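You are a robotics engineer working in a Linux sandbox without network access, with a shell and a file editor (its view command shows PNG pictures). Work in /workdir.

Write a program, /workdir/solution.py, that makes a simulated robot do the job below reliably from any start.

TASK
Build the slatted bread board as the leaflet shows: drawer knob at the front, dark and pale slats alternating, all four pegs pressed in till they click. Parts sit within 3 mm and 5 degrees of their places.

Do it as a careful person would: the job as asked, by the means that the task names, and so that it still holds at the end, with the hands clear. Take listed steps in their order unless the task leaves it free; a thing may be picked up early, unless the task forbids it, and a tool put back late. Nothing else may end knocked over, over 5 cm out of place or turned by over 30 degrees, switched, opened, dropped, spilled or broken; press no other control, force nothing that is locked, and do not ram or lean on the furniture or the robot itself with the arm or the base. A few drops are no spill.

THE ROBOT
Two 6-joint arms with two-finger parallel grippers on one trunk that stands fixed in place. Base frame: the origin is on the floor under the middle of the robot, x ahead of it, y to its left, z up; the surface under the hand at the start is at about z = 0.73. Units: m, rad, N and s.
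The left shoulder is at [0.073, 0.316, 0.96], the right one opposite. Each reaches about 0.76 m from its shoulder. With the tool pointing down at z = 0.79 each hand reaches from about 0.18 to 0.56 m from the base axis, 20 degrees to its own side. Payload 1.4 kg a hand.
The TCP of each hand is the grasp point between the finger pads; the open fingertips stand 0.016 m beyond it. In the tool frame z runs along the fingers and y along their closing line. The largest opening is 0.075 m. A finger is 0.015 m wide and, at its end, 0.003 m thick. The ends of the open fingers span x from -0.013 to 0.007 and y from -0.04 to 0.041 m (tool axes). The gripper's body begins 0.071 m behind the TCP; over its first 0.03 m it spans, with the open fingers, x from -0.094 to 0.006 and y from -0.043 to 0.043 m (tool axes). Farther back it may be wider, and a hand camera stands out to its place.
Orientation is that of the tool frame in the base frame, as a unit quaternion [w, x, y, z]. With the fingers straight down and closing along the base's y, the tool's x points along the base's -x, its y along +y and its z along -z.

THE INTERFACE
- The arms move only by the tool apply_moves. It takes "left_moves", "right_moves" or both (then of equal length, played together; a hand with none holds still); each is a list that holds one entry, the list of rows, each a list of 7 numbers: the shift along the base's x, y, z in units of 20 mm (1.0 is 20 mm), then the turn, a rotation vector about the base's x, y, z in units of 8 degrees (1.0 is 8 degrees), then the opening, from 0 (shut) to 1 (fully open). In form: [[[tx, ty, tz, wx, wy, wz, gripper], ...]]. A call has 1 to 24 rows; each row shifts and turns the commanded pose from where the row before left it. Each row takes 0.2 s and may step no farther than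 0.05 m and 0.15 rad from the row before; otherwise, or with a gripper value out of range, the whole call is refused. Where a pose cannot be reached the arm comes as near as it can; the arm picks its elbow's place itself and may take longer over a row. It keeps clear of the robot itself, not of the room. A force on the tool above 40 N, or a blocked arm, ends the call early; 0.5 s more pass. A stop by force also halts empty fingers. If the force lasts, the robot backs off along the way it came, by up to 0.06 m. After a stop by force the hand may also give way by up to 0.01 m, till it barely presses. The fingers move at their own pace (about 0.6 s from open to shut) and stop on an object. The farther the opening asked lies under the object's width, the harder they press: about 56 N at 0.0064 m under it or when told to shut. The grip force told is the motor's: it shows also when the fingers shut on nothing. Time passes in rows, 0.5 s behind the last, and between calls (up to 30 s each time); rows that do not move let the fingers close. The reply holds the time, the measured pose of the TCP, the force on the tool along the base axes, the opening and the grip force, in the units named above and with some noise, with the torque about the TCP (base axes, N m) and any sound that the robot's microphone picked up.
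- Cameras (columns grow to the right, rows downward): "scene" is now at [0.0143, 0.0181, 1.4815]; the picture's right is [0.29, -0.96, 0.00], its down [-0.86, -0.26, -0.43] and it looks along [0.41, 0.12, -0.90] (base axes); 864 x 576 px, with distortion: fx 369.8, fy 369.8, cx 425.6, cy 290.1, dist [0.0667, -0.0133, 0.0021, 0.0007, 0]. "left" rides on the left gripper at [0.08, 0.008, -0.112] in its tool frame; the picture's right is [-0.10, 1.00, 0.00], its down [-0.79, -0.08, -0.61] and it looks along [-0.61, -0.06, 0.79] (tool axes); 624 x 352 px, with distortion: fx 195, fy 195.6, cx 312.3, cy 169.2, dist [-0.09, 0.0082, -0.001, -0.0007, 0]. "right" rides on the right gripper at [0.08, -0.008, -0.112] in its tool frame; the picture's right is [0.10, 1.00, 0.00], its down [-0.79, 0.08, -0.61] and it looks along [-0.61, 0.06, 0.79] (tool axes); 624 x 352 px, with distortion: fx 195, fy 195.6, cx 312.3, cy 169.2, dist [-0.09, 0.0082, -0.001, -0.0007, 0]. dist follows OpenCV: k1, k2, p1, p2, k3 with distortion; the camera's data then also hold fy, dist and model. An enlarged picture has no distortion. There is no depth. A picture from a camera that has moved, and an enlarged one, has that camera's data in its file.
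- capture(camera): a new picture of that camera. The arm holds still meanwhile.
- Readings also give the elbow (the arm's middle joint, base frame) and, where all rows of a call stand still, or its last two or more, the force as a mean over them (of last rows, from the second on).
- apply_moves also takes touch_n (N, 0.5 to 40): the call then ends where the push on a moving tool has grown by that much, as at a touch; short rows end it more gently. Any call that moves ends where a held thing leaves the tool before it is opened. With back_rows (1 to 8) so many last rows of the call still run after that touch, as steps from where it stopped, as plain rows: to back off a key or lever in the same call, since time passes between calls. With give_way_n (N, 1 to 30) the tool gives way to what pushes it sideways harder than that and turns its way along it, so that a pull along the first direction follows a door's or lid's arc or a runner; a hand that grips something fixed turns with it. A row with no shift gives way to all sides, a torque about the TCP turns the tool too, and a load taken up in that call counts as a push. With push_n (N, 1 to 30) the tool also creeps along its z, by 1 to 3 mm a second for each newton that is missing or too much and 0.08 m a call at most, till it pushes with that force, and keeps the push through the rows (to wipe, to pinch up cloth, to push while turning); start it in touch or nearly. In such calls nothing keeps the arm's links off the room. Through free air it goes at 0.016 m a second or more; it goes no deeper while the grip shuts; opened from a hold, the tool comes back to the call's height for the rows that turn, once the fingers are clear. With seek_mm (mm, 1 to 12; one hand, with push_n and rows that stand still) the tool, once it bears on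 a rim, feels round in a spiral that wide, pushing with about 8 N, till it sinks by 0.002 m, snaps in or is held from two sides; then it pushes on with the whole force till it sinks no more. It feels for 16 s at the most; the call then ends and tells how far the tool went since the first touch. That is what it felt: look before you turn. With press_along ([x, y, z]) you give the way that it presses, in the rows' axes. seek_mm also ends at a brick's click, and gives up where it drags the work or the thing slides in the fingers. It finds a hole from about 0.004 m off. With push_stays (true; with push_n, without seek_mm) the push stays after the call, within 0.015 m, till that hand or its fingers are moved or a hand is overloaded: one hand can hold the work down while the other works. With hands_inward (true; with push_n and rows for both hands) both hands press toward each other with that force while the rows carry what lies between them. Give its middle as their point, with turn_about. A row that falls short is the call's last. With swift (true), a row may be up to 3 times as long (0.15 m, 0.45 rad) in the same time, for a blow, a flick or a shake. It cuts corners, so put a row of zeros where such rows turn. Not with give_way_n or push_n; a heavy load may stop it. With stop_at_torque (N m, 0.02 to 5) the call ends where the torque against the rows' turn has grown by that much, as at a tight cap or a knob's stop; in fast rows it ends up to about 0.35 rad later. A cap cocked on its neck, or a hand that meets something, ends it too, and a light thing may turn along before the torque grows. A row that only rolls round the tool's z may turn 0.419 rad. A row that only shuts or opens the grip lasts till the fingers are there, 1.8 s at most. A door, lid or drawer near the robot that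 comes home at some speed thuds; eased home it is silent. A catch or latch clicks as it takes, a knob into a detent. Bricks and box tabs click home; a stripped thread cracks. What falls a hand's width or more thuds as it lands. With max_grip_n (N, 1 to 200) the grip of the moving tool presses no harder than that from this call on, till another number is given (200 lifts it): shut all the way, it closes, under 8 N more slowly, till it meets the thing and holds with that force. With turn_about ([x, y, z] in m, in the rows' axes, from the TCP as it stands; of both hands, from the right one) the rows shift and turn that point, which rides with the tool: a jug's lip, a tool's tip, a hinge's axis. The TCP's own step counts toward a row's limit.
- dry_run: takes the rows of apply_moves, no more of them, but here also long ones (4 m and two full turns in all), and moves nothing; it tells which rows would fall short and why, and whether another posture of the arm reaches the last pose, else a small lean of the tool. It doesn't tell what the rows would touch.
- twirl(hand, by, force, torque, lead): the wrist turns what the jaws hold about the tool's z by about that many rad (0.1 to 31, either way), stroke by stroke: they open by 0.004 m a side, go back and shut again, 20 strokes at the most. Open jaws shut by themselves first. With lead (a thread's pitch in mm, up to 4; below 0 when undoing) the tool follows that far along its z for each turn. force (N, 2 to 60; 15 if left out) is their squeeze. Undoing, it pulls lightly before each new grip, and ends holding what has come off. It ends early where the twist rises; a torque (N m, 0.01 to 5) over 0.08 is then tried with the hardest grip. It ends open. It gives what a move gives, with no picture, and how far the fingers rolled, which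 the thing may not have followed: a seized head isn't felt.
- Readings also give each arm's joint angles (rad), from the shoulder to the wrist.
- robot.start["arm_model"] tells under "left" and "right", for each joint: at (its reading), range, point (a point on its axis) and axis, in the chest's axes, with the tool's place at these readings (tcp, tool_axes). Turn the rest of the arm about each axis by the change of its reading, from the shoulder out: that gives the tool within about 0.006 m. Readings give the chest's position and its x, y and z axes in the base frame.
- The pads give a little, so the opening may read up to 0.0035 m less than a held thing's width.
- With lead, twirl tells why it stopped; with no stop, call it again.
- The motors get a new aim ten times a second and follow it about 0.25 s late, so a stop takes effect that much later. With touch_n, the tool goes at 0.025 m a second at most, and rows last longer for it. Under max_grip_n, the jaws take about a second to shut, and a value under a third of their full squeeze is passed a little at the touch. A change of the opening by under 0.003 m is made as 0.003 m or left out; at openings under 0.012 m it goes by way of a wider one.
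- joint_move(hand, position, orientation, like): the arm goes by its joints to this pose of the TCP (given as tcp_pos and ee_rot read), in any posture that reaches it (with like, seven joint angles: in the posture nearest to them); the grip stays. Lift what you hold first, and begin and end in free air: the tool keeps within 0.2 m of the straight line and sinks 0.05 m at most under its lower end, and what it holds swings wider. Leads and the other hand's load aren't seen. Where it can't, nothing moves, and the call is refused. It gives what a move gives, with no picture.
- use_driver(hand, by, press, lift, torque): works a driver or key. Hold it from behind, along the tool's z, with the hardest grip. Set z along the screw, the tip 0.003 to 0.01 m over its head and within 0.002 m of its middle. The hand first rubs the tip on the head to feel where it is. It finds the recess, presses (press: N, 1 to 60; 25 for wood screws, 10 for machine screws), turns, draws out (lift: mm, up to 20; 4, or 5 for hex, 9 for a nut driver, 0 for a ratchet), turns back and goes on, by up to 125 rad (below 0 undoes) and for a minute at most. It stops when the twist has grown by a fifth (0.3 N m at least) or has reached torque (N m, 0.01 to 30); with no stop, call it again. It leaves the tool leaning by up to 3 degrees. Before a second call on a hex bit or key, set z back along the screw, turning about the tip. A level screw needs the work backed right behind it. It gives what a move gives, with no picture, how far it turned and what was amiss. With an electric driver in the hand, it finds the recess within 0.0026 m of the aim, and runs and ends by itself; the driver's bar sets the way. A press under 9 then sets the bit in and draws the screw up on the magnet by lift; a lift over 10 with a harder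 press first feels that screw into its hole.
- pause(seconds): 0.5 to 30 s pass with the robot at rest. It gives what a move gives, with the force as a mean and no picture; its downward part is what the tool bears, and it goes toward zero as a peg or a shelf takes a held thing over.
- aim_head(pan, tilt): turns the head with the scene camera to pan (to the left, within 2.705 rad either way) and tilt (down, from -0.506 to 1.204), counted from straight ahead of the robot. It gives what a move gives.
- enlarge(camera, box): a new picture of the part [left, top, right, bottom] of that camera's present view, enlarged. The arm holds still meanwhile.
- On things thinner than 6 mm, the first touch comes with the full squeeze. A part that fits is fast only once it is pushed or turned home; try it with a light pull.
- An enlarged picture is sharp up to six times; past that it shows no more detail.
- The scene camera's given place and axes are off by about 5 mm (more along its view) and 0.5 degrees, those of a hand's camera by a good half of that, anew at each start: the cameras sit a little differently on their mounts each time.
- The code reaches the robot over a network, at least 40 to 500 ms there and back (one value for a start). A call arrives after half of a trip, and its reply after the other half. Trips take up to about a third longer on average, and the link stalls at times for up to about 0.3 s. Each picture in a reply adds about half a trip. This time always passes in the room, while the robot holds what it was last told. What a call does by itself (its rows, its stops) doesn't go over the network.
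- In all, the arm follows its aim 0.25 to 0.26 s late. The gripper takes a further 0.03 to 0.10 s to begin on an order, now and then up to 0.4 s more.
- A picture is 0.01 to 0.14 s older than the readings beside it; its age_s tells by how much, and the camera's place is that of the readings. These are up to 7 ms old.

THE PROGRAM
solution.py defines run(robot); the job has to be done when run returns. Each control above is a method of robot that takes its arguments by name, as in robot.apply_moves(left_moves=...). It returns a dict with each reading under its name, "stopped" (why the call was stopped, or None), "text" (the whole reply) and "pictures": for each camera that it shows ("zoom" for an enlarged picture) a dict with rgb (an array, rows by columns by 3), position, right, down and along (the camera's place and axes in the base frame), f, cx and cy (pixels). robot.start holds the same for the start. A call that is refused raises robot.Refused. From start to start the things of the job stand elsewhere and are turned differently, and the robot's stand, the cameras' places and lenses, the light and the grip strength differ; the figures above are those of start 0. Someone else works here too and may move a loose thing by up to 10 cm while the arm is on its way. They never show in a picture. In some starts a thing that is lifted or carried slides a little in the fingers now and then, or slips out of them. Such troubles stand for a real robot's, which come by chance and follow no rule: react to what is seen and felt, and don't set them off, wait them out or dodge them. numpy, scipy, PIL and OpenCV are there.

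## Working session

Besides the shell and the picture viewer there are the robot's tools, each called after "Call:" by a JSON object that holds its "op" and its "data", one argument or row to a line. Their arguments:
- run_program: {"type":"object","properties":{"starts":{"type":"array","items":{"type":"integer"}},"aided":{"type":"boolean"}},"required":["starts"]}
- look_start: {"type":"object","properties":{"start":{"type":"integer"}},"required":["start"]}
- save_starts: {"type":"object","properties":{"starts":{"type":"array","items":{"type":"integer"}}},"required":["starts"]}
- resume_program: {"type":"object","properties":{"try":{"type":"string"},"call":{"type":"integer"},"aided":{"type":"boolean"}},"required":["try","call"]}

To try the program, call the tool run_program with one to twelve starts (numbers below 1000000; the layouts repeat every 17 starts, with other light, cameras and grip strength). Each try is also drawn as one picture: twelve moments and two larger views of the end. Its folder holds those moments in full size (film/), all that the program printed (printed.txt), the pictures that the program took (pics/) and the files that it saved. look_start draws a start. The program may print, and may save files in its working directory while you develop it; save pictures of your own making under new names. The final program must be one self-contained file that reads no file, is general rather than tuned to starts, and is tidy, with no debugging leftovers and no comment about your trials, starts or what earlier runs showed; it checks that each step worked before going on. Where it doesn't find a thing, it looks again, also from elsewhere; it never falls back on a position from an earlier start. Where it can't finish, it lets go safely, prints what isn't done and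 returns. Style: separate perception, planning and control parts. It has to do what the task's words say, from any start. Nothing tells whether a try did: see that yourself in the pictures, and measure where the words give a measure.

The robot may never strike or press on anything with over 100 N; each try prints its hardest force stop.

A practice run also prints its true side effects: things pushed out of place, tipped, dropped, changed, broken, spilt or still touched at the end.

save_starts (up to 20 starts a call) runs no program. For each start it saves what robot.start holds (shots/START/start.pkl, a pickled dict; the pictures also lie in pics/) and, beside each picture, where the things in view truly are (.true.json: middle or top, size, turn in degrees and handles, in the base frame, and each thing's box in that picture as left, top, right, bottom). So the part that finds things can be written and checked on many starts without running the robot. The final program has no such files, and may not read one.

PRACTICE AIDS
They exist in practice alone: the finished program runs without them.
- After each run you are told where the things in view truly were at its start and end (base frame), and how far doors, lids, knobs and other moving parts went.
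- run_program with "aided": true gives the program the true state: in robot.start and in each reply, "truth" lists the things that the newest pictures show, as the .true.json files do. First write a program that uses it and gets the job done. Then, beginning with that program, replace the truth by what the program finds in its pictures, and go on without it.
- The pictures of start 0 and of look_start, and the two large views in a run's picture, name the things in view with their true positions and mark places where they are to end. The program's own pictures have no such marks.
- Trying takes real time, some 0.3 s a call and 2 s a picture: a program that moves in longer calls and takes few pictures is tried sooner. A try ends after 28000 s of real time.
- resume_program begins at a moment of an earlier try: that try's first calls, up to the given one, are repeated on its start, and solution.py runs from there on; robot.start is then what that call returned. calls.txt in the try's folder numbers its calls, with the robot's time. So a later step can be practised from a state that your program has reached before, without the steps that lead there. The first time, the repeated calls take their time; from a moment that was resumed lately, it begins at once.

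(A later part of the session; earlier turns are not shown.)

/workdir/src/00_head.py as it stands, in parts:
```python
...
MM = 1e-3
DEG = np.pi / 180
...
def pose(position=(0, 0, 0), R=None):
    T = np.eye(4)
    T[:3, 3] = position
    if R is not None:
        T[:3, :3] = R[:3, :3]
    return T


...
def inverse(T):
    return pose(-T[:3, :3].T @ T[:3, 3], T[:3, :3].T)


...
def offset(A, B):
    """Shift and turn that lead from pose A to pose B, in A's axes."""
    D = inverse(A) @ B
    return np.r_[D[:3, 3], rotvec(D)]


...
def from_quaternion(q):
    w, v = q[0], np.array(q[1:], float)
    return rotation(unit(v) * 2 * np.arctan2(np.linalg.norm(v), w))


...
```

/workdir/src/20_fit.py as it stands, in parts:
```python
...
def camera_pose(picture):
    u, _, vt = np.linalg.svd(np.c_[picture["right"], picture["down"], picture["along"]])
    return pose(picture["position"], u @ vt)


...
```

```bash
cd /workdir; cat src/25_find.py; cat dev/ed.py dev/snaplib.py; cat dev/tail.py
```

```text
# ---------------------------------------------------------------------------
# Perception: finding the parts in the scene camera's pictures
# ---------------------------------------------------------------------------

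def hues(rgb):
    """Log brightness, red against blue, and green against both."""
    log = np.log(np.asarray(rgb, np.float32) + 8)
    r, g, b = log[..., 0], log[..., 1], log[..., 2]
    return np.stack([(r + g + b) / 3, r - b, g - (r + b) / 2], -1)


def ramp(x, low, high):
    return np.clip((x - low) / (high - low), 0, 1)


def likeness(colour, hue):
    """How like a material each pixel is; hue is taken relative to the mats' hue."""
    light, red, green = np.moveaxis(hue, -1, 0)
    plain = ramp(np.abs(green - 0.03), 0.17, 0.09)
    return {
        "mat": lambda: ramp(red, 0.25, 0.12) * ramp(light, -0.9, -0.55) * plain,
        "wood": lambda: ramp(red, 0.7, 0.88) * ramp(light, -0.9, -0.3) * plain,
        "pale": lambda: ramp(np.abs(red - 0.42), 0.22, 0.1) * ramp(light, 0.05, 0.45) * plain,
        "dark": lambda: (ramp(red, 0.28, 0.42) * ramp(light, -0.05, -0.25)
                         * ramp(np.abs(green + 0.1), 0.15, 0.07)),
        "green": lambda: ramp(green, 0.12, 0.2),
        "red": lambda: ramp(green, -0.2, -0.3) * ramp(red, 0.7, 0.95),
    }[colour]()


class PlanView:
    """Pictures of one camera, laid flat onto level planes over the table."""

    CELL = 2 * MM

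    def __init__(self, views, low, high):
        self.views, self.low = views, np.array(low, float)
        self.eye = views[0].frame.T[:3, 3]
        xs, ys = (np.arange(a, b, self.CELL) for a, b in zip(low, high))
        self.xy = np.stack(np.meshgrid(xs, ys, indexing="ij"), -1)
        hue = self.hue(TABLE_Z)
        lit = hue[hue[..., 0] > 4.3]
        self.mat_hue = np.median(lit[lit[:, 1] < np.percentile(lit[:, 1], 3) + 0.1], axis=0)

    def hue(self, z):
        points = np.dstack([self.xy, np.full(self.xy.shape[:2], z)])
        rgb = np.zeros(points.shape, np.float32)
        for view in self.views:
            rgb = np.where(view.shows(points, 0)[..., None], view.sample(view.project(points)[0]), rgb)
        return hues(rgb)

    def map(self, colour, z, known):
        """Likeness to a colour on the plane at z, without what the known bodies explain."""
        mask = np.zeros(self.xy.shape[:2], np.uint8)
        for body in known:
            for corners in body.shape.pieces:
                rays = carry(body.T, corners) - self.eye
                flat = self.eye[:2] + rays[:, :2] * (z - self.eye[2]) / np.minimum(rays[:, 2:], -0.05)
                cells = np.rint((flat - self.low) / self.CELL).astype(np.int32)[:, ::-1]
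                cv2.fillConvexPoly(mask, cv2.convexHull(cells.copy()), 1)
        free = cv2.dilate(mask, np.ones((3, 3))) == 0
        return (likeness(colour, self.hue(z) - self.mat_hue) * free).astype(np.float32)

    def matches(self, picture, inside, size, yaws, count):
        """The best places (x, y, yaw) of a figure; inside(x, y, margin) draws it in mm."""
        steps = np.arange(-size, size + 1, self.CELL / MM)
        x, y = np.meshgrid(steps, steps, indexing="ij")
        best, best_yaw = np.full(picture.shape, -1.0), np.zeros(picture.shape)
        for yaw in yaws:
            u, v = x * np.cos(yaw) + y * np.sin(yaw), y * np.cos(yaw) - x * np.sin(yaw)
            core, rim = inside(u, v, 0), inside(u, v, 9) & ~inside(u, v, 2)
            kernel = (core / core.sum() - 0.8 * rim / rim.sum()).astype(np.float32)
            score = cv2.filter2D(picture, -1, kernel, borderType=cv2.BORDER_CONSTANT)
            best_yaw[score > best] = yaw
            best = np.maximum(best, score)
        found = []
        for _ in range(count):
            cell = np.unravel_index(best.argmax(), best.shape)
            if best[cell] < 0.15:
                break
            middle, yaw = self.xy[cell], best_yaw[cell]
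            found.append((*middle, yaw))
            dx, dy = np.moveaxis((self.xy - middle) / MM, -1, 0)
            best[inside(dx * np.cos(yaw) + dy * np.sin(yaw),
                        dy * np.cos(yaw) - dx * np.sin(yaw), 3)] = -1
        return found


def rectangle(half_x, half_y, middle_y=0):
    return lambda x, y, m: (np.abs(x) <= half_x + m) & (np.abs(y - middle_y) <= half_y + m)


def disc(radius):
    return lambda x, y, m: np.hypot(x, y) <= radius + m


def peg_figure(x, y, margin):
    """A lying peg, seen about its middle, with the head toward +y."""
    return rectangle(4, 31)(x, y, margin) | rectangle(8, 6, 25)(x, y, margin)


def lying_peg(x, y, z, yaw):
    """The pose of a peg that lies on its head's rim and its tip, given its middle."""
    return (flat_pose(x, y, z + 6.3 * MM, yaw) @ turn(x=-85.3 * DEG)
            @ pose((0, 0, -PEG_LENGTH / 2 * MM)))


Figure = namedtuple("Figure", "colour inside middle height yaws quarters")
ANY_YAW = range(0, 180, 3)
FIGURES = {
    "mat": Figure("mat", rectangle(165, 160), 0, MAT_HEIGHT, range(-30, 31, 3), (0,)),
    "base": Figure("wood", rectangle(100, 110), 0, BASE_TOP, ANY_YAW, (0, 1, 2, 3)),
    "drawer": Figure("green", rectangle(74, 103), -11, 16, ANY_YAW, (0, 2)),
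    "rail": Figure("wood", rectangle(12, 110), 0, 28, ANY_YAW, (0, 2)),
    "back": Figure("wood", rectangle(8, 75), 0, 26, ANY_YAW, (0,)),
    "keeper": Figure("dark", rectangle(12, 110), 0, 7, ANY_YAW, (0,)),
    "dark": Figure("dark", rectangle(6, 94), 0, 9, ANY_YAW, (0,)),
    "pale": Figure("pale", rectangle(6, 94), 0, 12, ANY_YAW, (0,)),
    "full holder": Figure("red", disc(9), 0, 54, (0,), (0,)),
    "holder": Figure("pale", disc(10), 0, 28, (0,), (0,)),
    "peg": Figure("red", peg_figure, 0, 6, range(0, 360, 10), (0, 2)),
}
KIT = {"base": 1, "drawer": 1, "rail": 2, "back": 1, "keeper": 2, "dark": 4, "pale": 3, "peg": 4}
TIPPED = {"rail": (0, 90, -90), "back": (0, 90)}
RACKED, RACK_Z = ("keeper", "dark", "pale"), TABLE_Z + 16 * MM


def on_rack(body):
    return body.kind in RACKED and abs(body.T[2, 3] - RACK_Z) < 2 * MM


def leeway(body, shift, angle):
    """The spread of a body's pose if it may only slide and turn on what it rests on."""
    if body.kind == "peg" and abs(body.T[2, 2]) < 0.5:
        return spread((shift, 0.2, shift), (0.3, 3 * angle, 0.01))
    if body.kind in ROUND:
        angle = 0.01
    upward = np.abs(body.T[2, :3]) > 0.7
    return spread(np.where(upward, 0.05, shift), np.where(upward, angle, 0.02))


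def footprint_has(body, xy, margin=0.0):
    low, high = body.shape.bounds
    local = (np.asarray(xy)[..., :2] - body.T[:2, 3]) @ body.T[:2, :2]
    return ((local > low[:2] - margin) & (local < high[:2] + margin)).all(-1)


def ground_z(bodies, xy):
    """The height of the table, mat or base at a place."""
    tops = [b.corners[:8, 2].max() for b in bodies
            if b.kind in ("mat", "base") and footprint_has(b, xy)]
    return max(tops + [TABLE_Z])


def heights(bodies, xy):
    """The height of the highest thing at each of some places."""
    above = np.r_[xy.mean(0), TABLE_Z + 50]
    rays = np.c_[xy, np.full(len(xy), TABLE_Z)] - above
    return above[2] + cast(above, rays, bodies)[0] * rays[:, 2]


def resting(bodies, kind, x, y, yaw, roll=0.0):
    """The pose in which a part, rolled about its length, comes to lie on what is there."""
    corners = carry(turn(y=roll), SHAPES[kind].corners)
    low, high = corners.min(0), corners.max(0)
    across, along = np.meshgrid(np.linspace(-0.45, 0.45, 3) * (high - low)[0],
                                np.linspace(-0.49, 0.49, 61) * (high - low)[1])
    xy = np.c_[across.ravel(), along.ravel()] @ rotation(UP * yaw)[:2, :2].T + (x, y)
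    under = heights(bodies, xy).reshape(along.shape).max(1)
    slopes = np.linspace(-0.4, 0.4, 161)
    levels = (under - slopes[:, None] * along[:, 0]).max(1)
    k = np.argmin(levels + 1e-3 * np.abs(slopes))
    return (flat_pose(x, y, levels[k], yaw) @ turn(x=np.arctan(slopes[k]))
            @ pose((-(low[0] + high[0]) / 2, -(low[1] + high[1]) / 2, -low[2])) @ turn(y=roll))


class Finder:
    """Proposes poses from colour and keeps those that the edges bear out."""

    def __init__(self, plan, bodies, racks=(), decoys=()):
        self.plan, self.bodies, self.racks, self.decoys = plan, bodies, list(racks), list(decoys)

    def find(self, kind, count, least=0.55):
        """Adds up to count more bodies of a kind; gives the new ones."""
        if count <= 0:
            return []
        figure = FIGURES[kind]
        explained = [b for b in self.bodies if b.kind not in ("mat", "robot")
                     and (b.kind != "base" or figure.colour == "wood")]
        explained += self.decoys + self.racks * (figure.colour == "pale")
        plane = TABLE_Z + (figure.height + (0 if kind in ("mat", "base") else MAT_HEIGHT)) * MM
        picture = self.plan.map(figure.colour, plane, explained)
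        size = int(np.linalg.norm(np.ptp(SHAPES[kind].corners, axis=0)) / MM / 4) * 2 + 14
        yaws, found = np.array(figure.yaws) * DEG, []
        for x, y, yaw in self.plan.matches(picture, figure.inside, size, yaws, 2 * count + 3):
            found += self.try_poses(kind, self.guesses(kind, plane, x, y, yaw), least)
            if len(found) == count:
                break
        return found

    def find_near(self, lost, least=0.6):
        """Looks round the place where a part was last known to be."""
        kind, (x, y, _), yaw = lost.kind, lost.centre, yaw_of(lost.T)
        if kind == "peg":
            return []
        under = self.bodies + self.racks
        for step in (0, 1):
            poses = []
            for across, along, swing in itertools.product(range(-step, step + 1), repeat=3):
                xy = (x, y) + rotation(UP * yaw)[:2, :2] @ (across * 16 * MM, along * 16 * MM)
                poses += [resting(under, kind, *xy, yaw + swing * 8 * DEG, roll * DEG)
                          for roll in TIPPED.get(kind, (0,))]
            found = self.try_poses(kind, poses + [lost.T], least + 0.12 * (1 - step))
            if found:
                return found
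        return []

    def try_poses(self, kind, poses, least):
        """Adds a body at the pose that is borne out best, if that is good enough."""
        trials = [Body(kind, T) for T in poses]
        if not trials:
            return []
        shares = [self.settle(body) for body in trials]
        best = np.argmax([s + 0.1 * on_rack(b) - 0.25 * (s > 0.3 and self.unsound(b))
                          for s, b in zip(shares, trials)])
        body, share = trials[best], shares[best]
        if 0.3 < share < 0.8 and kind in KIT and kind != "base":
            share = self.try_tilted(body, share)
        if share < least or self.clashes(body, self.decoys):
            return []
        self.bodies.append(body)
        return [body]

    def on_base(self, xy):
        return any(b.kind == "base" and footprint_has(b, xy, 10 * MM) for b in self.bodies)

    def guesses(self, kind, plane, x, y, yaw):
        figure, eye = FIGURES[kind], self.plan.eye
        levels = [TABLE_Z if kind in ("mat", "base") else ground_z(self.bodies, (x, y))]
        if kind in RACKED and abs(levels[0] - TABLE_Z - MAT_HEIGHT * MM) < MM:
            levels.append(RACK_Z)
        if kind == "peg":
            levels += [TABLE_Z + z * MM for z in (RAIL_TOP, KEEPER_TOP) if self.on_base((x, y))]
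        elif kind in ROUND and self.on_base((x, y)):
            return
        for z, quarter in itertools.product(levels, figure.quarters):
            xy = eye[:2] + ((x, y) - eye[:2]) * (z + figure.height * MM - eye[2]) / (plane - eye[2])
            heading = yaw + quarter * np.pi / 2
            yield (lying_peg(*xy, z, heading) if kind == "peg"
                   else flat_pose(*xy, z, heading) @ pose((0, -figure.middle * MM, 0)))
        if kind in TIPPED or kind == "drawer" or (kind in RACKED and self.racks):
            for quarter, roll in itertools.product(figure.quarters, TIPPED.get(kind, (0,)) if self.racks else (0,)):
                xy = x, y
                for _ in range(3):
                    T = resting(self.bodies + self.racks, kind, *xy, yaw + quarter * np.pi / 2, roll * DEG)
                    z = T[2, 3] + figure.height * MM
                    xy = eye[:2] + ((x, y) - eye[:2]) * (z - eye[2]) / (plane - eye[2])
                yield T

    def fit(self, body, freedom):
        return Fit(self.plan.views, self.bodies + [body], {body: freedom}, [body])

    def settle(self, body):
        """Fits a body from a rough pose; gives the share of its edges that is borne out."""
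        fit = self.fit(body, leeway(body, 5, 2)).search(14 * MM, 600)
        share, count = fit.refine(5 * MM, 3 * MM, 1.9 * MM).support()
        return share if count > 15 else 0.0

    def unsound(self, body):
        """Whether a part would hover over, or reach into, what is under it."""
        if body.kind not in KIT or body.kind in ("base", "peg") or (on_rack(body) and not self.racks):
            return False
        T, under = body.T, [b for b in self.bodies + self.racks if b is not body]
        poses = (resting(under, body.kind, *body.centre[:2] + aside, np.arctan2(-T[0, 1], T[1, 1]),
                         np.arctan2(-T[2, 0], T[2, 2]))
                 for aside in np.array([(0, 0), (4, 4), (4, -4), (-4, 4), (-4, -4)]) * MM)
        return all(np.abs(body.corners - carry(P, body.shape.corners))[:, 2].max() > 4 * MM for P in poses)

    def try_tilted(self, body, share):
        """A part may rest with one end on something."""
        fit = self.fit(body, spread(4, (2.5, 2.5, 0.01) if body.kind == "peg" else (2.5, 1.5, 2)))
        tilted = fit.refine(6 * MM, 4 * MM, 3 * MM, 1.9 * MM).support()[0]
        if tilted < share + (0.25 if self.unsound(body) else 0.12):
            fit.undo()
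            return share
        return tilted

    def clashes(self, body, more=()):
        """Whether a body's axis runs inside another one, so that it is a double."""
        low, high = body.shape.bounds
        along = np.eye(3)[np.argmax(high - low)] * (high - low).max()
        axis = carry(body.T, (low + high) / 2 + np.linspace(-0.4, 0.4, 9)[:, None] * along)
        for other in [*self.bodies, *self.racks, *more]:
            if other.kind not in ("mat", "base", "robot", "drawer") or other.kind == body.kind:
                local = carry(inverse(other.T), axis)[:, None]
                blocks = other.shape.blocks if other.kind == "rack" else np.array([other.shape.bounds])
                if ((local > blocks[:, 0]) & (local < blocks[:, 1])).all(2).any(1).sum() > 4:
                    return True
        return False

    def lacks(self, kind):
        """How many of a kind are still to be found; each peg has a holder."""
        return KIT.get(kind, KIT["peg"]) - sum(b.kind == kind for b in self.bodies)

    def restore(self, body):
        if not self.clashes(body):
            self.bodies.append(body)

    def find_kit(self):
        """Looks for every part that isn't known."""
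        for kind in list(KIT)[1:-1]:
            self.find(kind, self.lacks(kind))
        if self.lacks("peg"):
            self.bodies[:] = [b for b in self.bodies if b.kind != "holder" or self.has_peg(b)]
            for full in self.find("full holder", self.lacks("peg"), 0.6):
                self.bodies.remove(full)
                self.bodies += [Body("holder", full.T), Body("peg", full.T)]
            self.find("holder", self.lacks("holder"))
            self.find("peg", self.lacks("peg"))

    def has_peg(self, holder):
        return any(b.kind == "peg" and np.linalg.norm(b.T[:3, 3] - holder.T[:3, 3]) < 5 * MM
                   for b in self.bodies)


def sub(f,a,b):
    f='/workdir/src/'+f; s=open(f).read(); assert s.count(a)==1,(f,a,s.count(a)); open(f,'w').write(s.replace(a,b))
def cut(f,a,b,new):
    """replace from the start of a up to the start of b (None: end of file)"""
    f='/workdir/src/'+f; s=open(f).read(); assert s.count(a)==1,(f,a,s.count(a)); i=s.index(a); j=len(s) if b is None else s.index(b,i+1)
    open(f,'w').write(s[:i]+new+s[j:])
from lib import *
import lib,copy,functools
Shape.__deepcopy__=lambda s,memo:s
class Old:
    def __new__(cls,*a): o=object.__new__(cls); o.t=a; return o
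class U(pickle.Unpickler):
    def find_class(s,m,n):
        if m=='lib': return lib.__dict__.get(n,Old)
        return super().find_class(m,n)
def lit(v):
    if isinstance(v,(list,tuple)): return [lit(x) for x in v]
    if isinstance(v,View) and v.image is None: v.image=cv2.GaussianBlur(v.rgb.astype(np.float32),(0,0),0.7)
    return v
class Snap: pass
def snaps(run,tag=None,calls=None):
    for k,name,d in U(open(f'/workdir/snaps/{run}.pkl','rb')).load():
        if (tag and name not in tag.split()) or (calls and k not in calls): continue
        s=Snap(); s.__dict__.update(d); s.k,s.tag,s.run=k,name,run
        for v in [s.view,*s.args,*s.tiles]: lit(v)
        for b in s.table.bodies:
            if b.kind in SHAPES: b.shape=SHAPES[b.kind]
        s.eyes=Eyes(None,s.hands,s.table); s.eyes.tiles,s.eyes.scene=s.tiles,s.scene
        s.planner=Planner(s.hands,s.table); s.skills=Skills(s.hands,s.table,s.eyes,s.planner)
        yield s
def snap(run,tag,k): return next(snaps(run,tag,[k]))
def say(*w): print('  ',*[np.round(x,2) if isinstance(x,(float,np.ndarray,tuple)) else x for x in w])
def label(im,t): cv2.putText(im,t,(5,18),0,0.5,(0,0,0),3); cv2.putText(im,t,(5,18),0,0.5,(0,255,255),1); return im
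R10=['010_start%d'%s for s in (1,3,6,7,8,9,11,14,15,16)]
R11=['011_start%d'%s for s in (17,18,19,21,22,23,25,29,30,31,33)]
NAME={v:k for k,v in KIND.items()}
@functools.lru_cache(2)
def truths(run):
    f=f'/workdir/snaps/{run}.truth'
    if not os.path.exists(f):
        S,L=pickle.load(open(f'/workdir/runs/{run}/log.pkl','rb'))
        pickle.dump([r.get('truth',[]) for r in [S]+[x[2] for x in L]],open(f,'wb'))
    return pickle.load(open(f,'rb'))
def true_base(run,k):
    T=truths(run)
    for j in sorted(range(len(T)),key=lambda j:(j>k)*1000+abs(j-k)):
        for t in T[j]:
            if 'base' in t['name']: return t
def true_centre(s,part):
    """true centre of the like thing nearest to part, in the model's room frame (anchored on the base)"""
    B=true_base(s.run,s.k); b=s.table.base.T
    yaw=yaw_of(b); dy=(B['yaw']*DEG-yaw+np.pi/2)%np.pi-np.pi/2
    dy=0 if abs(dy)<1.2*DEG else dy
    M=flat_pose(*b[:2,3],TABLE_Z,-dy)@inverse(flat_pose(*B['centre'][:2],TABLE_Z,0))
    c=[(carry(M,t['centre']),t) for t in truths(s.run)[s.k] if t['name']==NAME[part.kind]]
    return min(c,key=lambda x:np.linalg.norm(x[0]-part.centre),default=(None,None))
def error(s,part):
    c,t=true_centre(s,part)
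    if c is None: return None
    R=part.T[:3,:3] if part.kind!='peg' else np.eye(3)
    return np.r_[(part.centre-c)@R/MM,np.degrees(np.arccos(np.clip(part.T[2,2],-1,1)))-t['tilt']]


# ======================= development only =======================
import pickle, time, traceback
np.set_printoptions(precision=1, suppress=True, linewidth=200)
LIMIT = 5400; _T0 = time.time(); _LOG = []; _NOTES = open("notes.txt", "w"); _CLOCK = [0.0]


def note(*words):
    text = " ".join("%.2f" % w if isinstance(w, float) else str(np.array(w).ravel()) if isinstance(w, (np.ndarray, list, tuple)) else str(w) for w in words)
    _NOTES.write("%d %.0f %s\n" % (len(_LOG), _CLOCK[0], text)); _NOTES.flush()


class Recorder:
    def __init__(self, robot):
        self.robot, self.start, self.Refused = robot, robot.start, robot.Refused

    def __getattr__(self, name):
        def call(**kw):
            if time.time() - _T0 > LIMIT: raise RuntimeError('dev time limit')
            reply = getattr(self.robot, name)(**kw)
            _LOG.append((name, kw, reply)); _CLOCK[0] = reply.get("time_s", _CLOCK[0])
            if reply.get("stopped"): note("STOP", reply["stopped"][:90])
            if reply.get("heard"): note("SOUND", reply["heard"])
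            if "out of reach" in reply["text"]: note("REACH")
            return reply
        return call


def run(robot):
    rec = Recorder(robot); t0 = time.time(); job = None
    try:
        job = Job(rec)
        DEV(job)
    except Exception:
        note(traceback.format_exc()); print(traceback.format_exc()[-200:])
    finally:
        pickle.dump((robot.start, _LOG), open("log.pkl", "wb"))
        print("done", len(job.done), "clicked", len(job.clicked), "real %.0f" % (time.time() - t0))


def DEV(job):
    if not job.work(): job.give_up()

PATIENCE = 4
```

```bash
cd /workdir/dev; cat t60.py; cat t66.py; cat snap.py; cat lib.py | head -60; timeout 500 python t60.py 012_start35 012_start39 2>&1 | cut -c1-420 | head -20
```

```text
from lib import *
import re
for run in sys.argv[1:]:
    S,L=pickle.load(open(f'/workdir/runs/{run}/log.pkl','rb')); last=-9
    chest=pose(S["chest position"],np.array(S["chest axes"]).T)
    for i,(n,kw,r) in enumerate(L):
        t=[l for l in r['text'].split('truth')[0].split('\n') if 'reach' in l]
        if t:
            side='left' if 'left_moves' in kw else 'right'; k=Kinematics(S['arm_model'][side],chest)
            T=pose(r[side+'_tcp_pos'],from_quaternion(r[side+'_ee_rot'])); q=k.joints(T)
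            print(run[9:],i+1,side[0],len(kw[side+'_moves'][0]),'tcp',(T[:3,3]*1e3).round(),'cam',(carry(T,(0.09,0,-0.115))*1e3).round(),q,'stop %.2f'%np.minimum(q-k.low,k.high-q).min(),'trunk %.0f'%(1e3*off_the_trunk(carry(T,gripper_points(0.02)[0]))),re.sub(r'.*\((row.*)\)',r'\1',t[0])[:110])
    del S,L
print(k.low,k.high)
from snaplib import *
for run in sys.argv[1:]:
    out=[]; last=None
    for s in snaps(run,'move_for'):
        d=s.done.get('drawer')
        if d is None or (last is not None and np.allclose(d.local,last)): continue
        last=d.local.copy(); T=truths(run)
        for j in range(s.k,s.k-8,-1):
            t={x['name']:x for x in T[j]}
            if 'crumb drawer' in t and 'bread board base' in t:
                p=(np.array(t['crumb drawer']['centre'])-t['bread board base']['centre'])@s.table.base.T[:3,:3]*1e3
                out.append('%.1f,%.1f|%.1f,%.1f'%(*(carry(d.local,(0,-0.0185,0))[:2]*1e3+(0,18.5)),p[0],p[1]+18.5)); break
    print(run[4:],*out)
# snapshots of the whole job just before chosen methods of a logged run (replayed with the run's own code)
import os,sys,pickle,copy,types
os.environ.setdefault('OMP_NUM_THREADS','1'); os.environ.setdefault('OPENBLAS_NUM_THREADS','1')
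run=sys.argv[1]
src=open(f'/workdir/runs/{run}/solution.py').read()
body,tail=src.split('# ======================= development only')
lib=types.ModuleType('lib'); sys.modules['lib']=lib
exec(compile(body,'run','exec'),lib.__dict__)
for line in tail.split('\n'):
    if line.startswith(('PATIENCE','del STEPS')): exec(line,lib.__dict__)
class Stop(BaseException): pass
class Replay:
    Refused=KeyError
    def __init__(s): s.start,s.L=pickle.load(open(f'/workdir/runs/{run}/log.pkl','rb')); s.k=0
    def __getattr__(s,name):
        if name.startswith('__'): raise AttributeError(name)
        def call(**kw):
            if s.k>=len(s.L): raise Stop()
            n,_,r=s.L[s.k]; s.k+=1
            if n!=name: print('diverged at',s.k,n,name); raise Stop()
            return r
        return call
    def __deepcopy__(s,memo): return None
lib.Shape.__deepcopy__=lambda s,memo:s
def view_copy(s,memo):
    v=lib.View.__new__(lib.View); v.__dict__.update(s.__dict__); v.frame=copy.deepcopy(s.frame,memo); v.image=None; return v
lib.View.__deepcopy__=view_copy
def hand_copy(s,memo):
    v=lib.Hand.__new__(lib.Hand); memo[id(s)]=v
    for k,x in s.__dict__.items(): v.__dict__[k]=x if k=='lens' else None if k in('robot','reply') else copy.deepcopy(x,memo)
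    return v
lib.Hand.__deepcopy__=hand_copy
r=Replay(); job=lib.Job(r); out=[]
def hook(cls,name):
    f=getattr(cls,name)
    def g(self,*a,**k):
        e=job.eyes
        out.append((r.k,name,copy.deepcopy(dict(table=job.table,hands=job.hands,tiles=e.tiles,scene=e.scene,done=job.done,checked=job.checked,args=a,kw=k,view=getattr(job,'last',None)))))
        return f(self,*a,**k)
    setattr(cls,name,g)
pic=lib.Hand.picture
def picture(s,*a,**k): job.last=pic(s,*a,**k); return job.last
lib.Hand.picture=picture
for cls,names in ((lib.Eyes,'find_part find_load find_depth survey follow_board mind_neighbours'),(lib.Planner,'goal_for move_for route'),(lib.Skills,'way_in pass_gate is_below grip let_go')):
    for n in names.split():
        if hasattr(cls,n): hook(cls,n)
try:
    if not job.work(): job.give_up()
except Stop: pass
pickle.dump(out,open(f'/workdir/snaps/{run}.pkl','wb')); print(run,len(out),r.k,len(r.L))
import glob,os,pickle,json,time,sys
os.environ.setdefault('OMP_NUM_THREADS','1'); os.environ.setdefault('OPENBLAS_NUM_THREADS','1')
for _f in sorted(glob.glob('/workdir/src/*.py')): exec(compile(open(_f).read(),_f,'exec'))
np.set_printoptions(precision=2,suppress=True,linewidth=170)
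def draw(fit,k=0,sc=2):
    e=fit.edges[k]; im=cv2.resize(e.view.rgb[:,:,::-1],None,fx=sc,fy=sc,interpolation=cv2.INTER_CUBIC)
    d,w=e.peaks(); mv=e.linearise([])[0]
    ok=((np.abs(d-mv[:,None])<2.2*e.noise[:,None])&(w>0.3)).any(1)
    for uv,o in zip(e.uv+mv[:,None]*e.normal,ok):
        cv2.circle(im,tuple(np.round(((uv+0.5)*sc-0.5)*8).astype(int)),10,(0,255,0) if o else (255,0,255),-1,cv2.LINE_AA,3)
    return im
def grid(ims,nc):
    h=max(i.shape[0] for i in ims); w=max(i.shape[1] for i in ims)
    ims=[np.pad(i,((0,h-i.shape[0]),(0,w-i.shape[1]),(0,0))) for i in ims]
    while len(ims)%nc: ims.append(np.zeros_like(ims[0]))
    return np.vstack([np.hstack(ims[i:i+nc]) for i in range(0,len(ims),nc)])
KIND={'bread board base':'base','notched rail':'rail','back rail':'back','crumb drawer':'drawer','dark slat':'dark','pale slat':'pale','keeper strip':'keeper','locking peg':'peg'}
def truth_bodies(truth):
    out=[]
    for t in truth:
        k=KIND[t['name']]
        if t['tilt']>1: continue
        a=t['yaw']*DEG+(np.pi/2 if k in('back','dark','pale') else 0)
        T=flat_pose(t['centre'][0],t['centre'][1],t['foot_top_z'][0],a)
        if k=='drawer': T=T@pose((0,0.0195,0))
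        out.append(Body(k,T))
    return out
def six(v): return np.r_[v[:3]*1e3,v[3:]/DEG]
def undist(p):
    K=np.array([[p['f'],0,p['cx']],[0,p['fy'],p['cy']],[0,0,1]]); K2=K.copy(); K2[1,1]=p['f']
    return dict(p,rgb=cv2.undistort(p['rgb'],K,np.array(p['dist'],float),None,K2))
def survey_tiles(tiles,verbose=True):
    cam=Frame(camera_pose(tiles[0])); views=[View(p,cam) for p in tiles]
    area=(0.15,-0.56),(0.72,0.70); B=[]; F=Finder(PlanView(views,*area),B); t=time.time()
    F.find('mat',2,0.35); F.find('base',1,0.45)
    free={cam:spread(5,0.5)}; free.update({b:leeway(b,5,2) for b in B})
    f=Fit(views,B,free).refine(5*MM,3*MM,1.9*MM)
    F.plan=PlanView(views,*area); F.find_kit()
    free={cam:spread(5,0.5)}; free.update({b:leeway(b,5,2) for b in B})
    f=Fit(views,B,free).refine(3*MM,1.9*MM)
    if verbose:
        print('time',time.time()-t,F.plan.mat_hue,six(f.strayed()[:6]))
        for b in B: print(b.kind,b.centre*1e3,round(yaw_of(b.T)/DEG,1),round(angle_between(b.T[:3,2],UP)/DEG,1),np.round(f.support([b]),2))
    return cam,views,B,f
def compare(B,truth):
    out=[]
    for t in truth:
        c=[b for b in B if b.kind==KIND[t['name']]]
        if not c: out.append((t['name'],None)); continue
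        b=min(c,key=lambda b:np.linalg.norm(b.centre-t['centre'])); out.append((t['name'],(b.centre-t['centre'])*1e3))
    return out
def wire(view,bodies,sc=2,im=None,col=(0,255,255)):
    if im is None: im=cv2.resize(view.rgb[:,:,::-1],None,fx=sc,fy=sc,interpolation=cv2.INTER_CUBIC)
    for b in bodies:
        pts,_=outline_points(view,b,3)
        if not len(pts): continue
        W=carry(b.T,pts); ok=view.shows(W); uv,d=view.project(W[ok])
        if not len(uv): continue
        met=cast(view.frame.T[:3,3],view.rays(uv),bodies)[0]
        for p in uv[met>d-0.002]: cv2.circle(im,tuple(np.round(((p+0.5)*sc-0.5)*8).astype(int)),5,col,-1,cv2.LINE_AA,3)
35 616 l 3 tcp [302. 144. 838.] cam [191.  50. 846.] [-0.91  0.21  2.07  0.86 -0.85 -1.64] stop 0.23 trunk -2 row 1: the arm would meet the robot's body; short by 0.003 m and 0.0 rad
[-1.15 -1.54 -0.21 -1.3  -1.54 -2.06] [2.58 2.06 2.81 1.78 1.54 2.06]
```

```bash
cd /workdir/dev; timeout 550 python t60.py 012_start34 012_start36 012_start37 012_start43 012_start44 012_start47 012_start38 2>&1 | cut -c1-260 | head -24; cat > _t.py <<'E'
import pickle
S,L=pickle.load(open('/workdir/runs/012_start35/log.pkl','rb'))
print(L[615][2]['text'].split('truth')[0][:900]); print(L[615][2]['stopped'])
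E
python _t.py; grep -h "REACH" -A1 ../runs/012_*/notes.txt | head -20
```

```text
34 108 l 1 tcp [454. 255. 764.] cam [348. 254. 865.] [-0.11  0.75  1.44  0.82 -0.03 -0.11] stop 0.96 trunk 214 row 1: the arm can't take that pose from this posture; short by 0.0 m and 0.052 rad
34 131 l 1 tcp [448. 255. 762.] cam [344. 252. 865.] [-0.11  0.75  1.45  0.82 -0.03 -0.13] stop 0.96 trunk 211 row 1: the arm can't take that pose from this posture; short by 0.0 m and 0.052 rad
36 352 l 24 tcp [409.  40. 794.] cam [444. 124. 908.] [-0.67  1.27  0.36  1.78  0.14  0.93] stop 0.00 trunk 218 row 11: joint 4 at its end (1 is at the shoulder); short by 0.004 m and 0.0 rad
36 354 l 4 tcp [409.  40. 796.] cam [444. 125. 910.] [-0.67  1.26  0.37  1.77  0.14  0.93] stop 0.01 trunk 218 row 2: joint 4 at its end (1 is at the shoulder); short by 0.009 m and 0.0 rad
36 512 l 4 tcp [250. 240. 789.] cam [254. 232. 935.] [ 0.4   0.2   2.68  0.2   0.6  -1.66] stop 0.13 trunk 20 row 2: the arm would meet the robot's body; short by 0.007 m and 0.0 rad
36 515 l 24 tcp [250. 239. 826.] cam [254. 232. 971.] [ 0.4  -0.07  2.64  0.51  0.61 -1.66] stop 0.17 trunk 22 row 1: the arm would meet the robot's body; short by 0.01 m and 0.0 rad
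36 523 l 24 tcp [250. 237. 842.] cam [255. 230. 988.] [ 0.39 -0.17  2.61  0.65  0.6  -1.68] stop 0.20 trunk 29 row 23: the arm would meet the robot's body; short by 0.026 m and 0.0 rad
36 531 l 24 tcp [247. 236. 866.] cam [ 251.  228. 1012.] [ 0.39 -0.33  2.58  0.83  0.6  -1.68] stop 0.24 trunk 25 row 22: the arm would meet the robot's body; short by 0.015 m and 0.0 rad
44 275 l 4 tcp [449.  15. 806.] cam [465. 112. 914.] [-0.66  1.26  0.28  1.66  0.13  0.94] stop 0.11 trunk 244 row 3: joint 4 at its end (1 is at the shoulder); short by 0.011 m and 0.0 rad
38 201 l 3 tcp [473. 159. 811.] cam [506.  61. 913.] [-0.23  1.12  0.6   1.77 -0.   -1.77] stop 0.01 trunk 313 row 2: joint 4 at its end (1 is at the shoulder); short by 0.005 m and 0.035 rad
38 203 l 4 tcp [471. 159. 816.] cam [505.  60. 918.] [-0.23  1.1   0.61  1.78 -0.   -1.77] stop -0.00 trunk 312 row 2: joint 4 at its end (1 is at the shoulder); short by 0.012 m and 0.0 rad
[-1.15 -1.54 -0.21 -1.3  -1.54 -2.06] [2.58 2.06 2.81 1.78 1.54 2.06]
time_s: 853.1
left_tcp_pos: [0.3023, 0.1444, 0.8375]
left_ee_rot: [0.395, -0.325, 0.851, 0.118]
left_wrist_force: [0.6, 1.2, 3.0]
left_torque: [0.09, -0.05, 0.01]
left_width: 0.0144
left_finger_force: 55.8
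left_joint angles: [0.911, 0.211, 0.0, 2.307, 0.616, 2.421, 1.635]
left_elbow: [0.1061, 0.24, 1.2178]
left hand out of reach, approached as far as the arm can: row 1 (row 1: the arm would meet the robot's body; short by 0.003 m and 0.0 rad)
right_tcp_pos: [0.3287, -0.2998, 1.1622]
right_ee_rot: [0.457, 0.002, 0.889, -0.001]
right_wrist_force: [-0.3, 0.2, 0.8]
right_torque: [0.03, -0.02, 0.01]
right_width: 0.0296
right_finger_force: 0.1
right_joint angles: [0.003, -0.499, 0.0, 1.693, 1.0, 1.578, 0.005]
right_elbow: [-0.046, -0.3001, 1.192]
left joints allow a turn about the tool's z of: [0.0, -0.349]
chest position: [-0.0, 0.0001, 0.96]
chest axes: [[1.0, 0.0, 0.0], [0.0, 1.0, 0.0], [0.
None
108 167 REACH
114 172 board 0.80 [-2.9 15.2  0.   0.  -0.   1. ]
--
131 200 REACH
137 206 board 0.79 [-0.  13.9  0.   0.  -0.   0.9]
--
616 853 REACH
616 853 SETBACK a pose was out of reach
--
352 560 REACH
352 560 SETBACK a pose was out of reach
354 562 REACH
356 568 held 1.00 [19] [-0.2 -0.   0.   0.  -0.1 -0. ]
--
512 814 REACH
512 814 SETBACK a pose was out of reach
515 819 REACH
515 819 SETBACK a pose was out of reach
--
523 840 REACH
```

```bash
cd /workdir/dev; for r in 34 35 36 37 38 39 41 43 44 45 47 50; do timeout 100 python t66.py 012_start$r; done; cat mock.py | head -90
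```

```text
start34
start35 1.0,-0.6|0.7,-0.5 1.2,-0.5|0.9,-0.5 1.2,-0.5|0.9,-0.5 1.1,-0.4|0.9,-0.5 0.9,-0.4|0.9,-0.5 0.9,0.6|0.9,0.5 1.1,0.5|0.9,0.6 0.8,0.5|0.9,0.6 1.0,0.5|0.9,0.6
start36 -0.7,-1.0|-1.4,-1.5 -0.6,-0.6|-1.3,-1.5 -0.2,-1.1|-1.2,-1.5 -0.5,-0.4|-1.3,-1.5 -0.5,-0.4|-1.3,-1.4 -0.4,-0.6|-1.3,-1.4 -0.4,-0.5|-1.3,-1.4 -0.4,-0.5|-1.3,-1.4
start37 -0.9,-1.0|-1.3,-0.5 -0.6,-0.5|-1.2,-0.5 -0.4,-0.1|-1.2,-0.4 -0.7,-0.1|-1.2,-0.4
start38 -0.3,1.5|-1.0,1.5 -0.5,1.1|-1.0,1.5 0.1,0.4|0.0,-0.5 0.0,0.5|-0.0,-0.4 0.3,0.7|0.0,-0.4 -1.3,-0.2|-2.0,-0.4 -0.2,1.5|-0.0,0.6
start39 -1.1,1.0|-2.2,1.6 -1.2,0.6|-2.2,0.6 -0.9,0.9|-2.2,0.7 -0.8,0.9|-2.3,0.7
start41 -0.6,-1.2|-1.9,-1.4 -0.4,-0.6|-1.9,-1.4 -0.4,-1.1|-1.8,-1.4 0.3,-1.2|-1.8,-1.4
start43 0.3,-1.1|-0.1,-1.5 0.5,-0.7|0.1,-1.5 0.7,-0.7|0.1,-1.5 0.5,-0.7|0.1,-1.5 1.0,-0.8|0.1,-1.5 1.1,-0.8|0.1,-1.4
start44 0.6,1.5|0.6,1.5 1.1,0.8|0.7,1.5 0.9,0.6|0.7,0.5 1.3,0.8|0.8,0.5 1.5,0.9|0.8,0.5 1.0,0.9|0.7,0.5
start45 -0.9,0.2|-1.4,-0.5 -1.1,0.8|-1.5,0.5 -1.0,0.8|-0.6,0.5 0.0,0.8|-0.6,0.5
start47 -0.9,1.5|-1.7,0.6
start50 -0.6,-0.9|-0.7,-0.5 -0.1,-0.1|-0.6,-0.5 -0.1,0.1|-0.6,-0.4 -0.7,0.1|-0.6,-0.4 -0.7,-0.0|-0.6,-0.4
# Kinematic dry run of the job's logic: perfect arms, no pictures.
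from t16 import *
import lib,random
class Fake:
    Refused=KeyError
    def __init__(s,job,fail): s.job=job; s.t=0; s.calls=0; s.worst=[]; s.fail=fail
    def apply_moves(s,**kw):
        s.calls+=1
        for h in s.job.hands:
            rows=kw.get(h.side+'_moves')
            if not rows: continue
            T=h.reading.copy(); room=9; gap=9
            for r in rows[0]:
                assert np.linalg.norm(r[:3])*0.02<=0.05 and np.linalg.norm(r[3:6])*8*DEG<=0.15 and 0<=r[6]<=1,r
                T=pose(T[:3,3]+np.array(r[:3])*0.02,rotation(np.array(r[3:6])*8*DEG)@T[:3,:3]); s.t+=0.2
                room=min(room,float(h.model.room(h.model.true(T))))
                if h.opening>0 or h.load: gap=min(gap,s.job.planner.gap(carry(h.model.true(T),gripper_points(h.load_width if h.load else h.opening)[0]),0,[h.load]))
            s.t+=0.8
            if room<-0.015 or gap<-1*MM: print('    ! room %.3f gap %.1f'%(room,gap/MM),[f.name for f in traceback.extract_stack()[-8:-1]])
            w=h.opening if h.opening>0 else s.job.width
            v=rotvec(T); a=np.linalg.norm(v)
            return {h.side+'_tcp_pos':T[:3,3],h.side+'_ee_rot':np.r_[np.cos(a/2),unit(v)*np.sin(a/2)],h.side+'_width':w,h.side+'_elbow':[0.1,0,1.2],'stopped':None,'text':'','heard':'snap',h.side+'_wrist_force':[0,0,0]}
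import traceback
def mock(run,fail=0.0,verbose=True):
    job=load_map(run); rb=Fake(job,fail); job.width=0; job.robot=rb
    for h in job.hands:
        h.robot=rb; h.calibrated=True; h.command=h.reading
    e=job.eyes
    def look(*a,**k): rb.t+=0.7
    e.look=look; e.find_part=lambda *a:True; e.mind_neighbours=e.survey=e.search=lambda *a:None; e.find_load=lambda *a:True; e.second_view=lambda h:[]; job.table.bound()
    e.find_depth=lambda *a:0.9; e.view_table=lambda **k:True; e.stray_of=lambda p:0.9
    g=job.skills.grip
    def grip(m): job.width=m.width; g(m)
    job.skills.grip=grip
    ib=job.skills.is_below
    job.skills.is_below=lambda *a: ib(*a) and random.random()>=fail
    lib.note=lambda *w: print(' ',round(rb.t),*[round(x,1) if isinstance(x,float) else x for x in w]) if w[0] in ('SETBACK','SLIDE') or (verbose and w[0] in ('MOVE','DRAG')) else None
    t=time.time(); ok=job.work(); print(run,ok,'sim',round(rb.t),'calls',rb.calls,'cpu',round(time.time()-t))
    if not ok: job.give_up()
if __name__=='__main__':
    for r in sys.argv[2:]: mock(r,float(sys.argv[1]),len(sys.argv)==3)
```

```bash
cd /workdir/dev; cat > t80.py <<'E'
from lib import *
D=[]
for run in sys.argv[1:]:
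    S,L=pickle.load(open(f'/workdir/runs/{run}/log.pkl','rb'))
    chest=pose(S["chest position"],np.array(S["chest axes"]).T); last={}; mount={}
    for side in('left','right'):
        m=S['arm_model'][side]; last[side]=chest@pose(m['tcp'],np.array(m['tool_axes']).T); mount[side]=inverse(last[side])@camera_pose(S['pictures'][side])
    big=[]
    for i,(n,kw,r) in enumerate(L):
        if n=='apply_moves':
            side='left' if 'left_moves' in kw else 'right'; last[side]=pose(r[side+'_tcp_pos'],from_quaternion(r[side+'_ee_rot']))
        elif n=='enlarge' and kw['camera']!='scene':
            side=kw['camera']; T=camera_pose(r['pictures']['zoom'])@inverse(mount[side]); d=offset(last[side],T); last[side]=T
            D.append((np.linalg.norm(d[:3])/MM,np.linalg.norm(d[3:])/DEG))
            if D[-1][0]>1.5 or D[-1][1]>0.6: big.append('%d:%.1f/%.1f'%(i+1,*D[-1]))
    print(run,*big); del S,L
print(np.percentile(D,[50,90,97,99],axis=0).T,len(D))
E
timeout 550 python t80.py 012_start39 012_start35 012_start44 012_start50 012_start37 | cut -c1-400; grep -n "peck" ../runs/012_start37/notes.txt ../runs/012_start43/notes.txt | cut -d: -f3- | cut -c1-120
```

```text
012_start39 35:2.2/0.2 37:1.8/0.3 42:2.1/0.2 135:1.5/0.1 146:1.7/0.2 152:1.7/0.2 155:1.8/0.1 159:1.8/0.2 167:1.7/0.2 173:1.6/0.2 215:1.6/0.2 375:1.8/0.2 377:1.5/0.2 382:1.9/0.2 396:2.5/0.4 540:1.8/0.2 567:3.1/0.5 575:2.9/0.6 651:1.8/0.5 674:4.8/1.1
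012_start35 176:1.5/0.1 180:1.5/0.1
012_start44 34:1.9/0.1 36:1.9/0.0 40:1.8/0.1 195:1.6/0.1 201:1.6/0.1 410:1.5/0.2 529:1.7/0.1 535:1.9/0.1 548:1.6/0.1 550:1.7/0.1 554:2.1/0.2 666:1.9/0.1 671:1.5/0.1 678:1.5/0.1 682:1.8/0.1 720:1.5/0.1 724:1.7/0.1 728:1.7/0.1 732:1.7/0.1 735:1.6/0.2 740:1.8/0.1 742:2.0/0.2 744:1.5/0.1 746:1.8/0.2
012_start50 532:1.5/0.1
012_start37
[[0.68 1.29 1.68 1.92]
 [0.11 0.19 0.23 0.28]] 912
453 590 peck [0. 0. 0.] hole [-0.6 -4.7] peg [ 0.1 -0.6] -0.36 ray [ 5.3 -4.9]
486 625 peck [0. 0. 0.] hole [ 1.7 -3.2] peg [-1.5 -0.5] 1.53 ray [5.1 2.6]
520 662 peck [0. 0. 0.] hole [-0.3 -0.4] peg [0.6 0.9] 0.98 ray [-3.4 -5.3]
551 699 peck [0. 0. 0.] hole [-2.5  0. ] peg [-2.1  0.5] 2.14 ray [ 5.6 -1.5]
558 706 peck [0. 0. 0.] hole [-0.3 -0.3] peg [-3.2  1.2] 3.30 ray [ 5.5 -1.4]
566 714 peck [1.6 0.  0. ] hole [ 2.2 -0.6] peg [-4.1  1.2] 4.36 ray [ 5.3 -1.3]
463 647 peck [0. 0. 0.] hole [-2.2 -1.7] peg [-0.5 -0.1] 0.29 ray [ 4.8 -4.7]
495 683 peck [0. 0. 0.] hole [-1.  -0.6] peg [-7.2  1.1] 6.87 ray [ 5.7 -1.5]
509 699 peck [0. 0. 0.] hole [-1.8 -1.8] peg [-5.8  2. ] 5.81 ray [ 5.7 -1.6]
518 708 peck [0. 0. 0.] hole [0.  0.7] peg [-5.4  1.9] 5.86 ray [ 5.3 -1.4]
582 794 peck [0. 0. 0.] hole [ 0.4 -5.6] peg [-7.5  2.3] 7.12 ray [5.7 0.5]
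```

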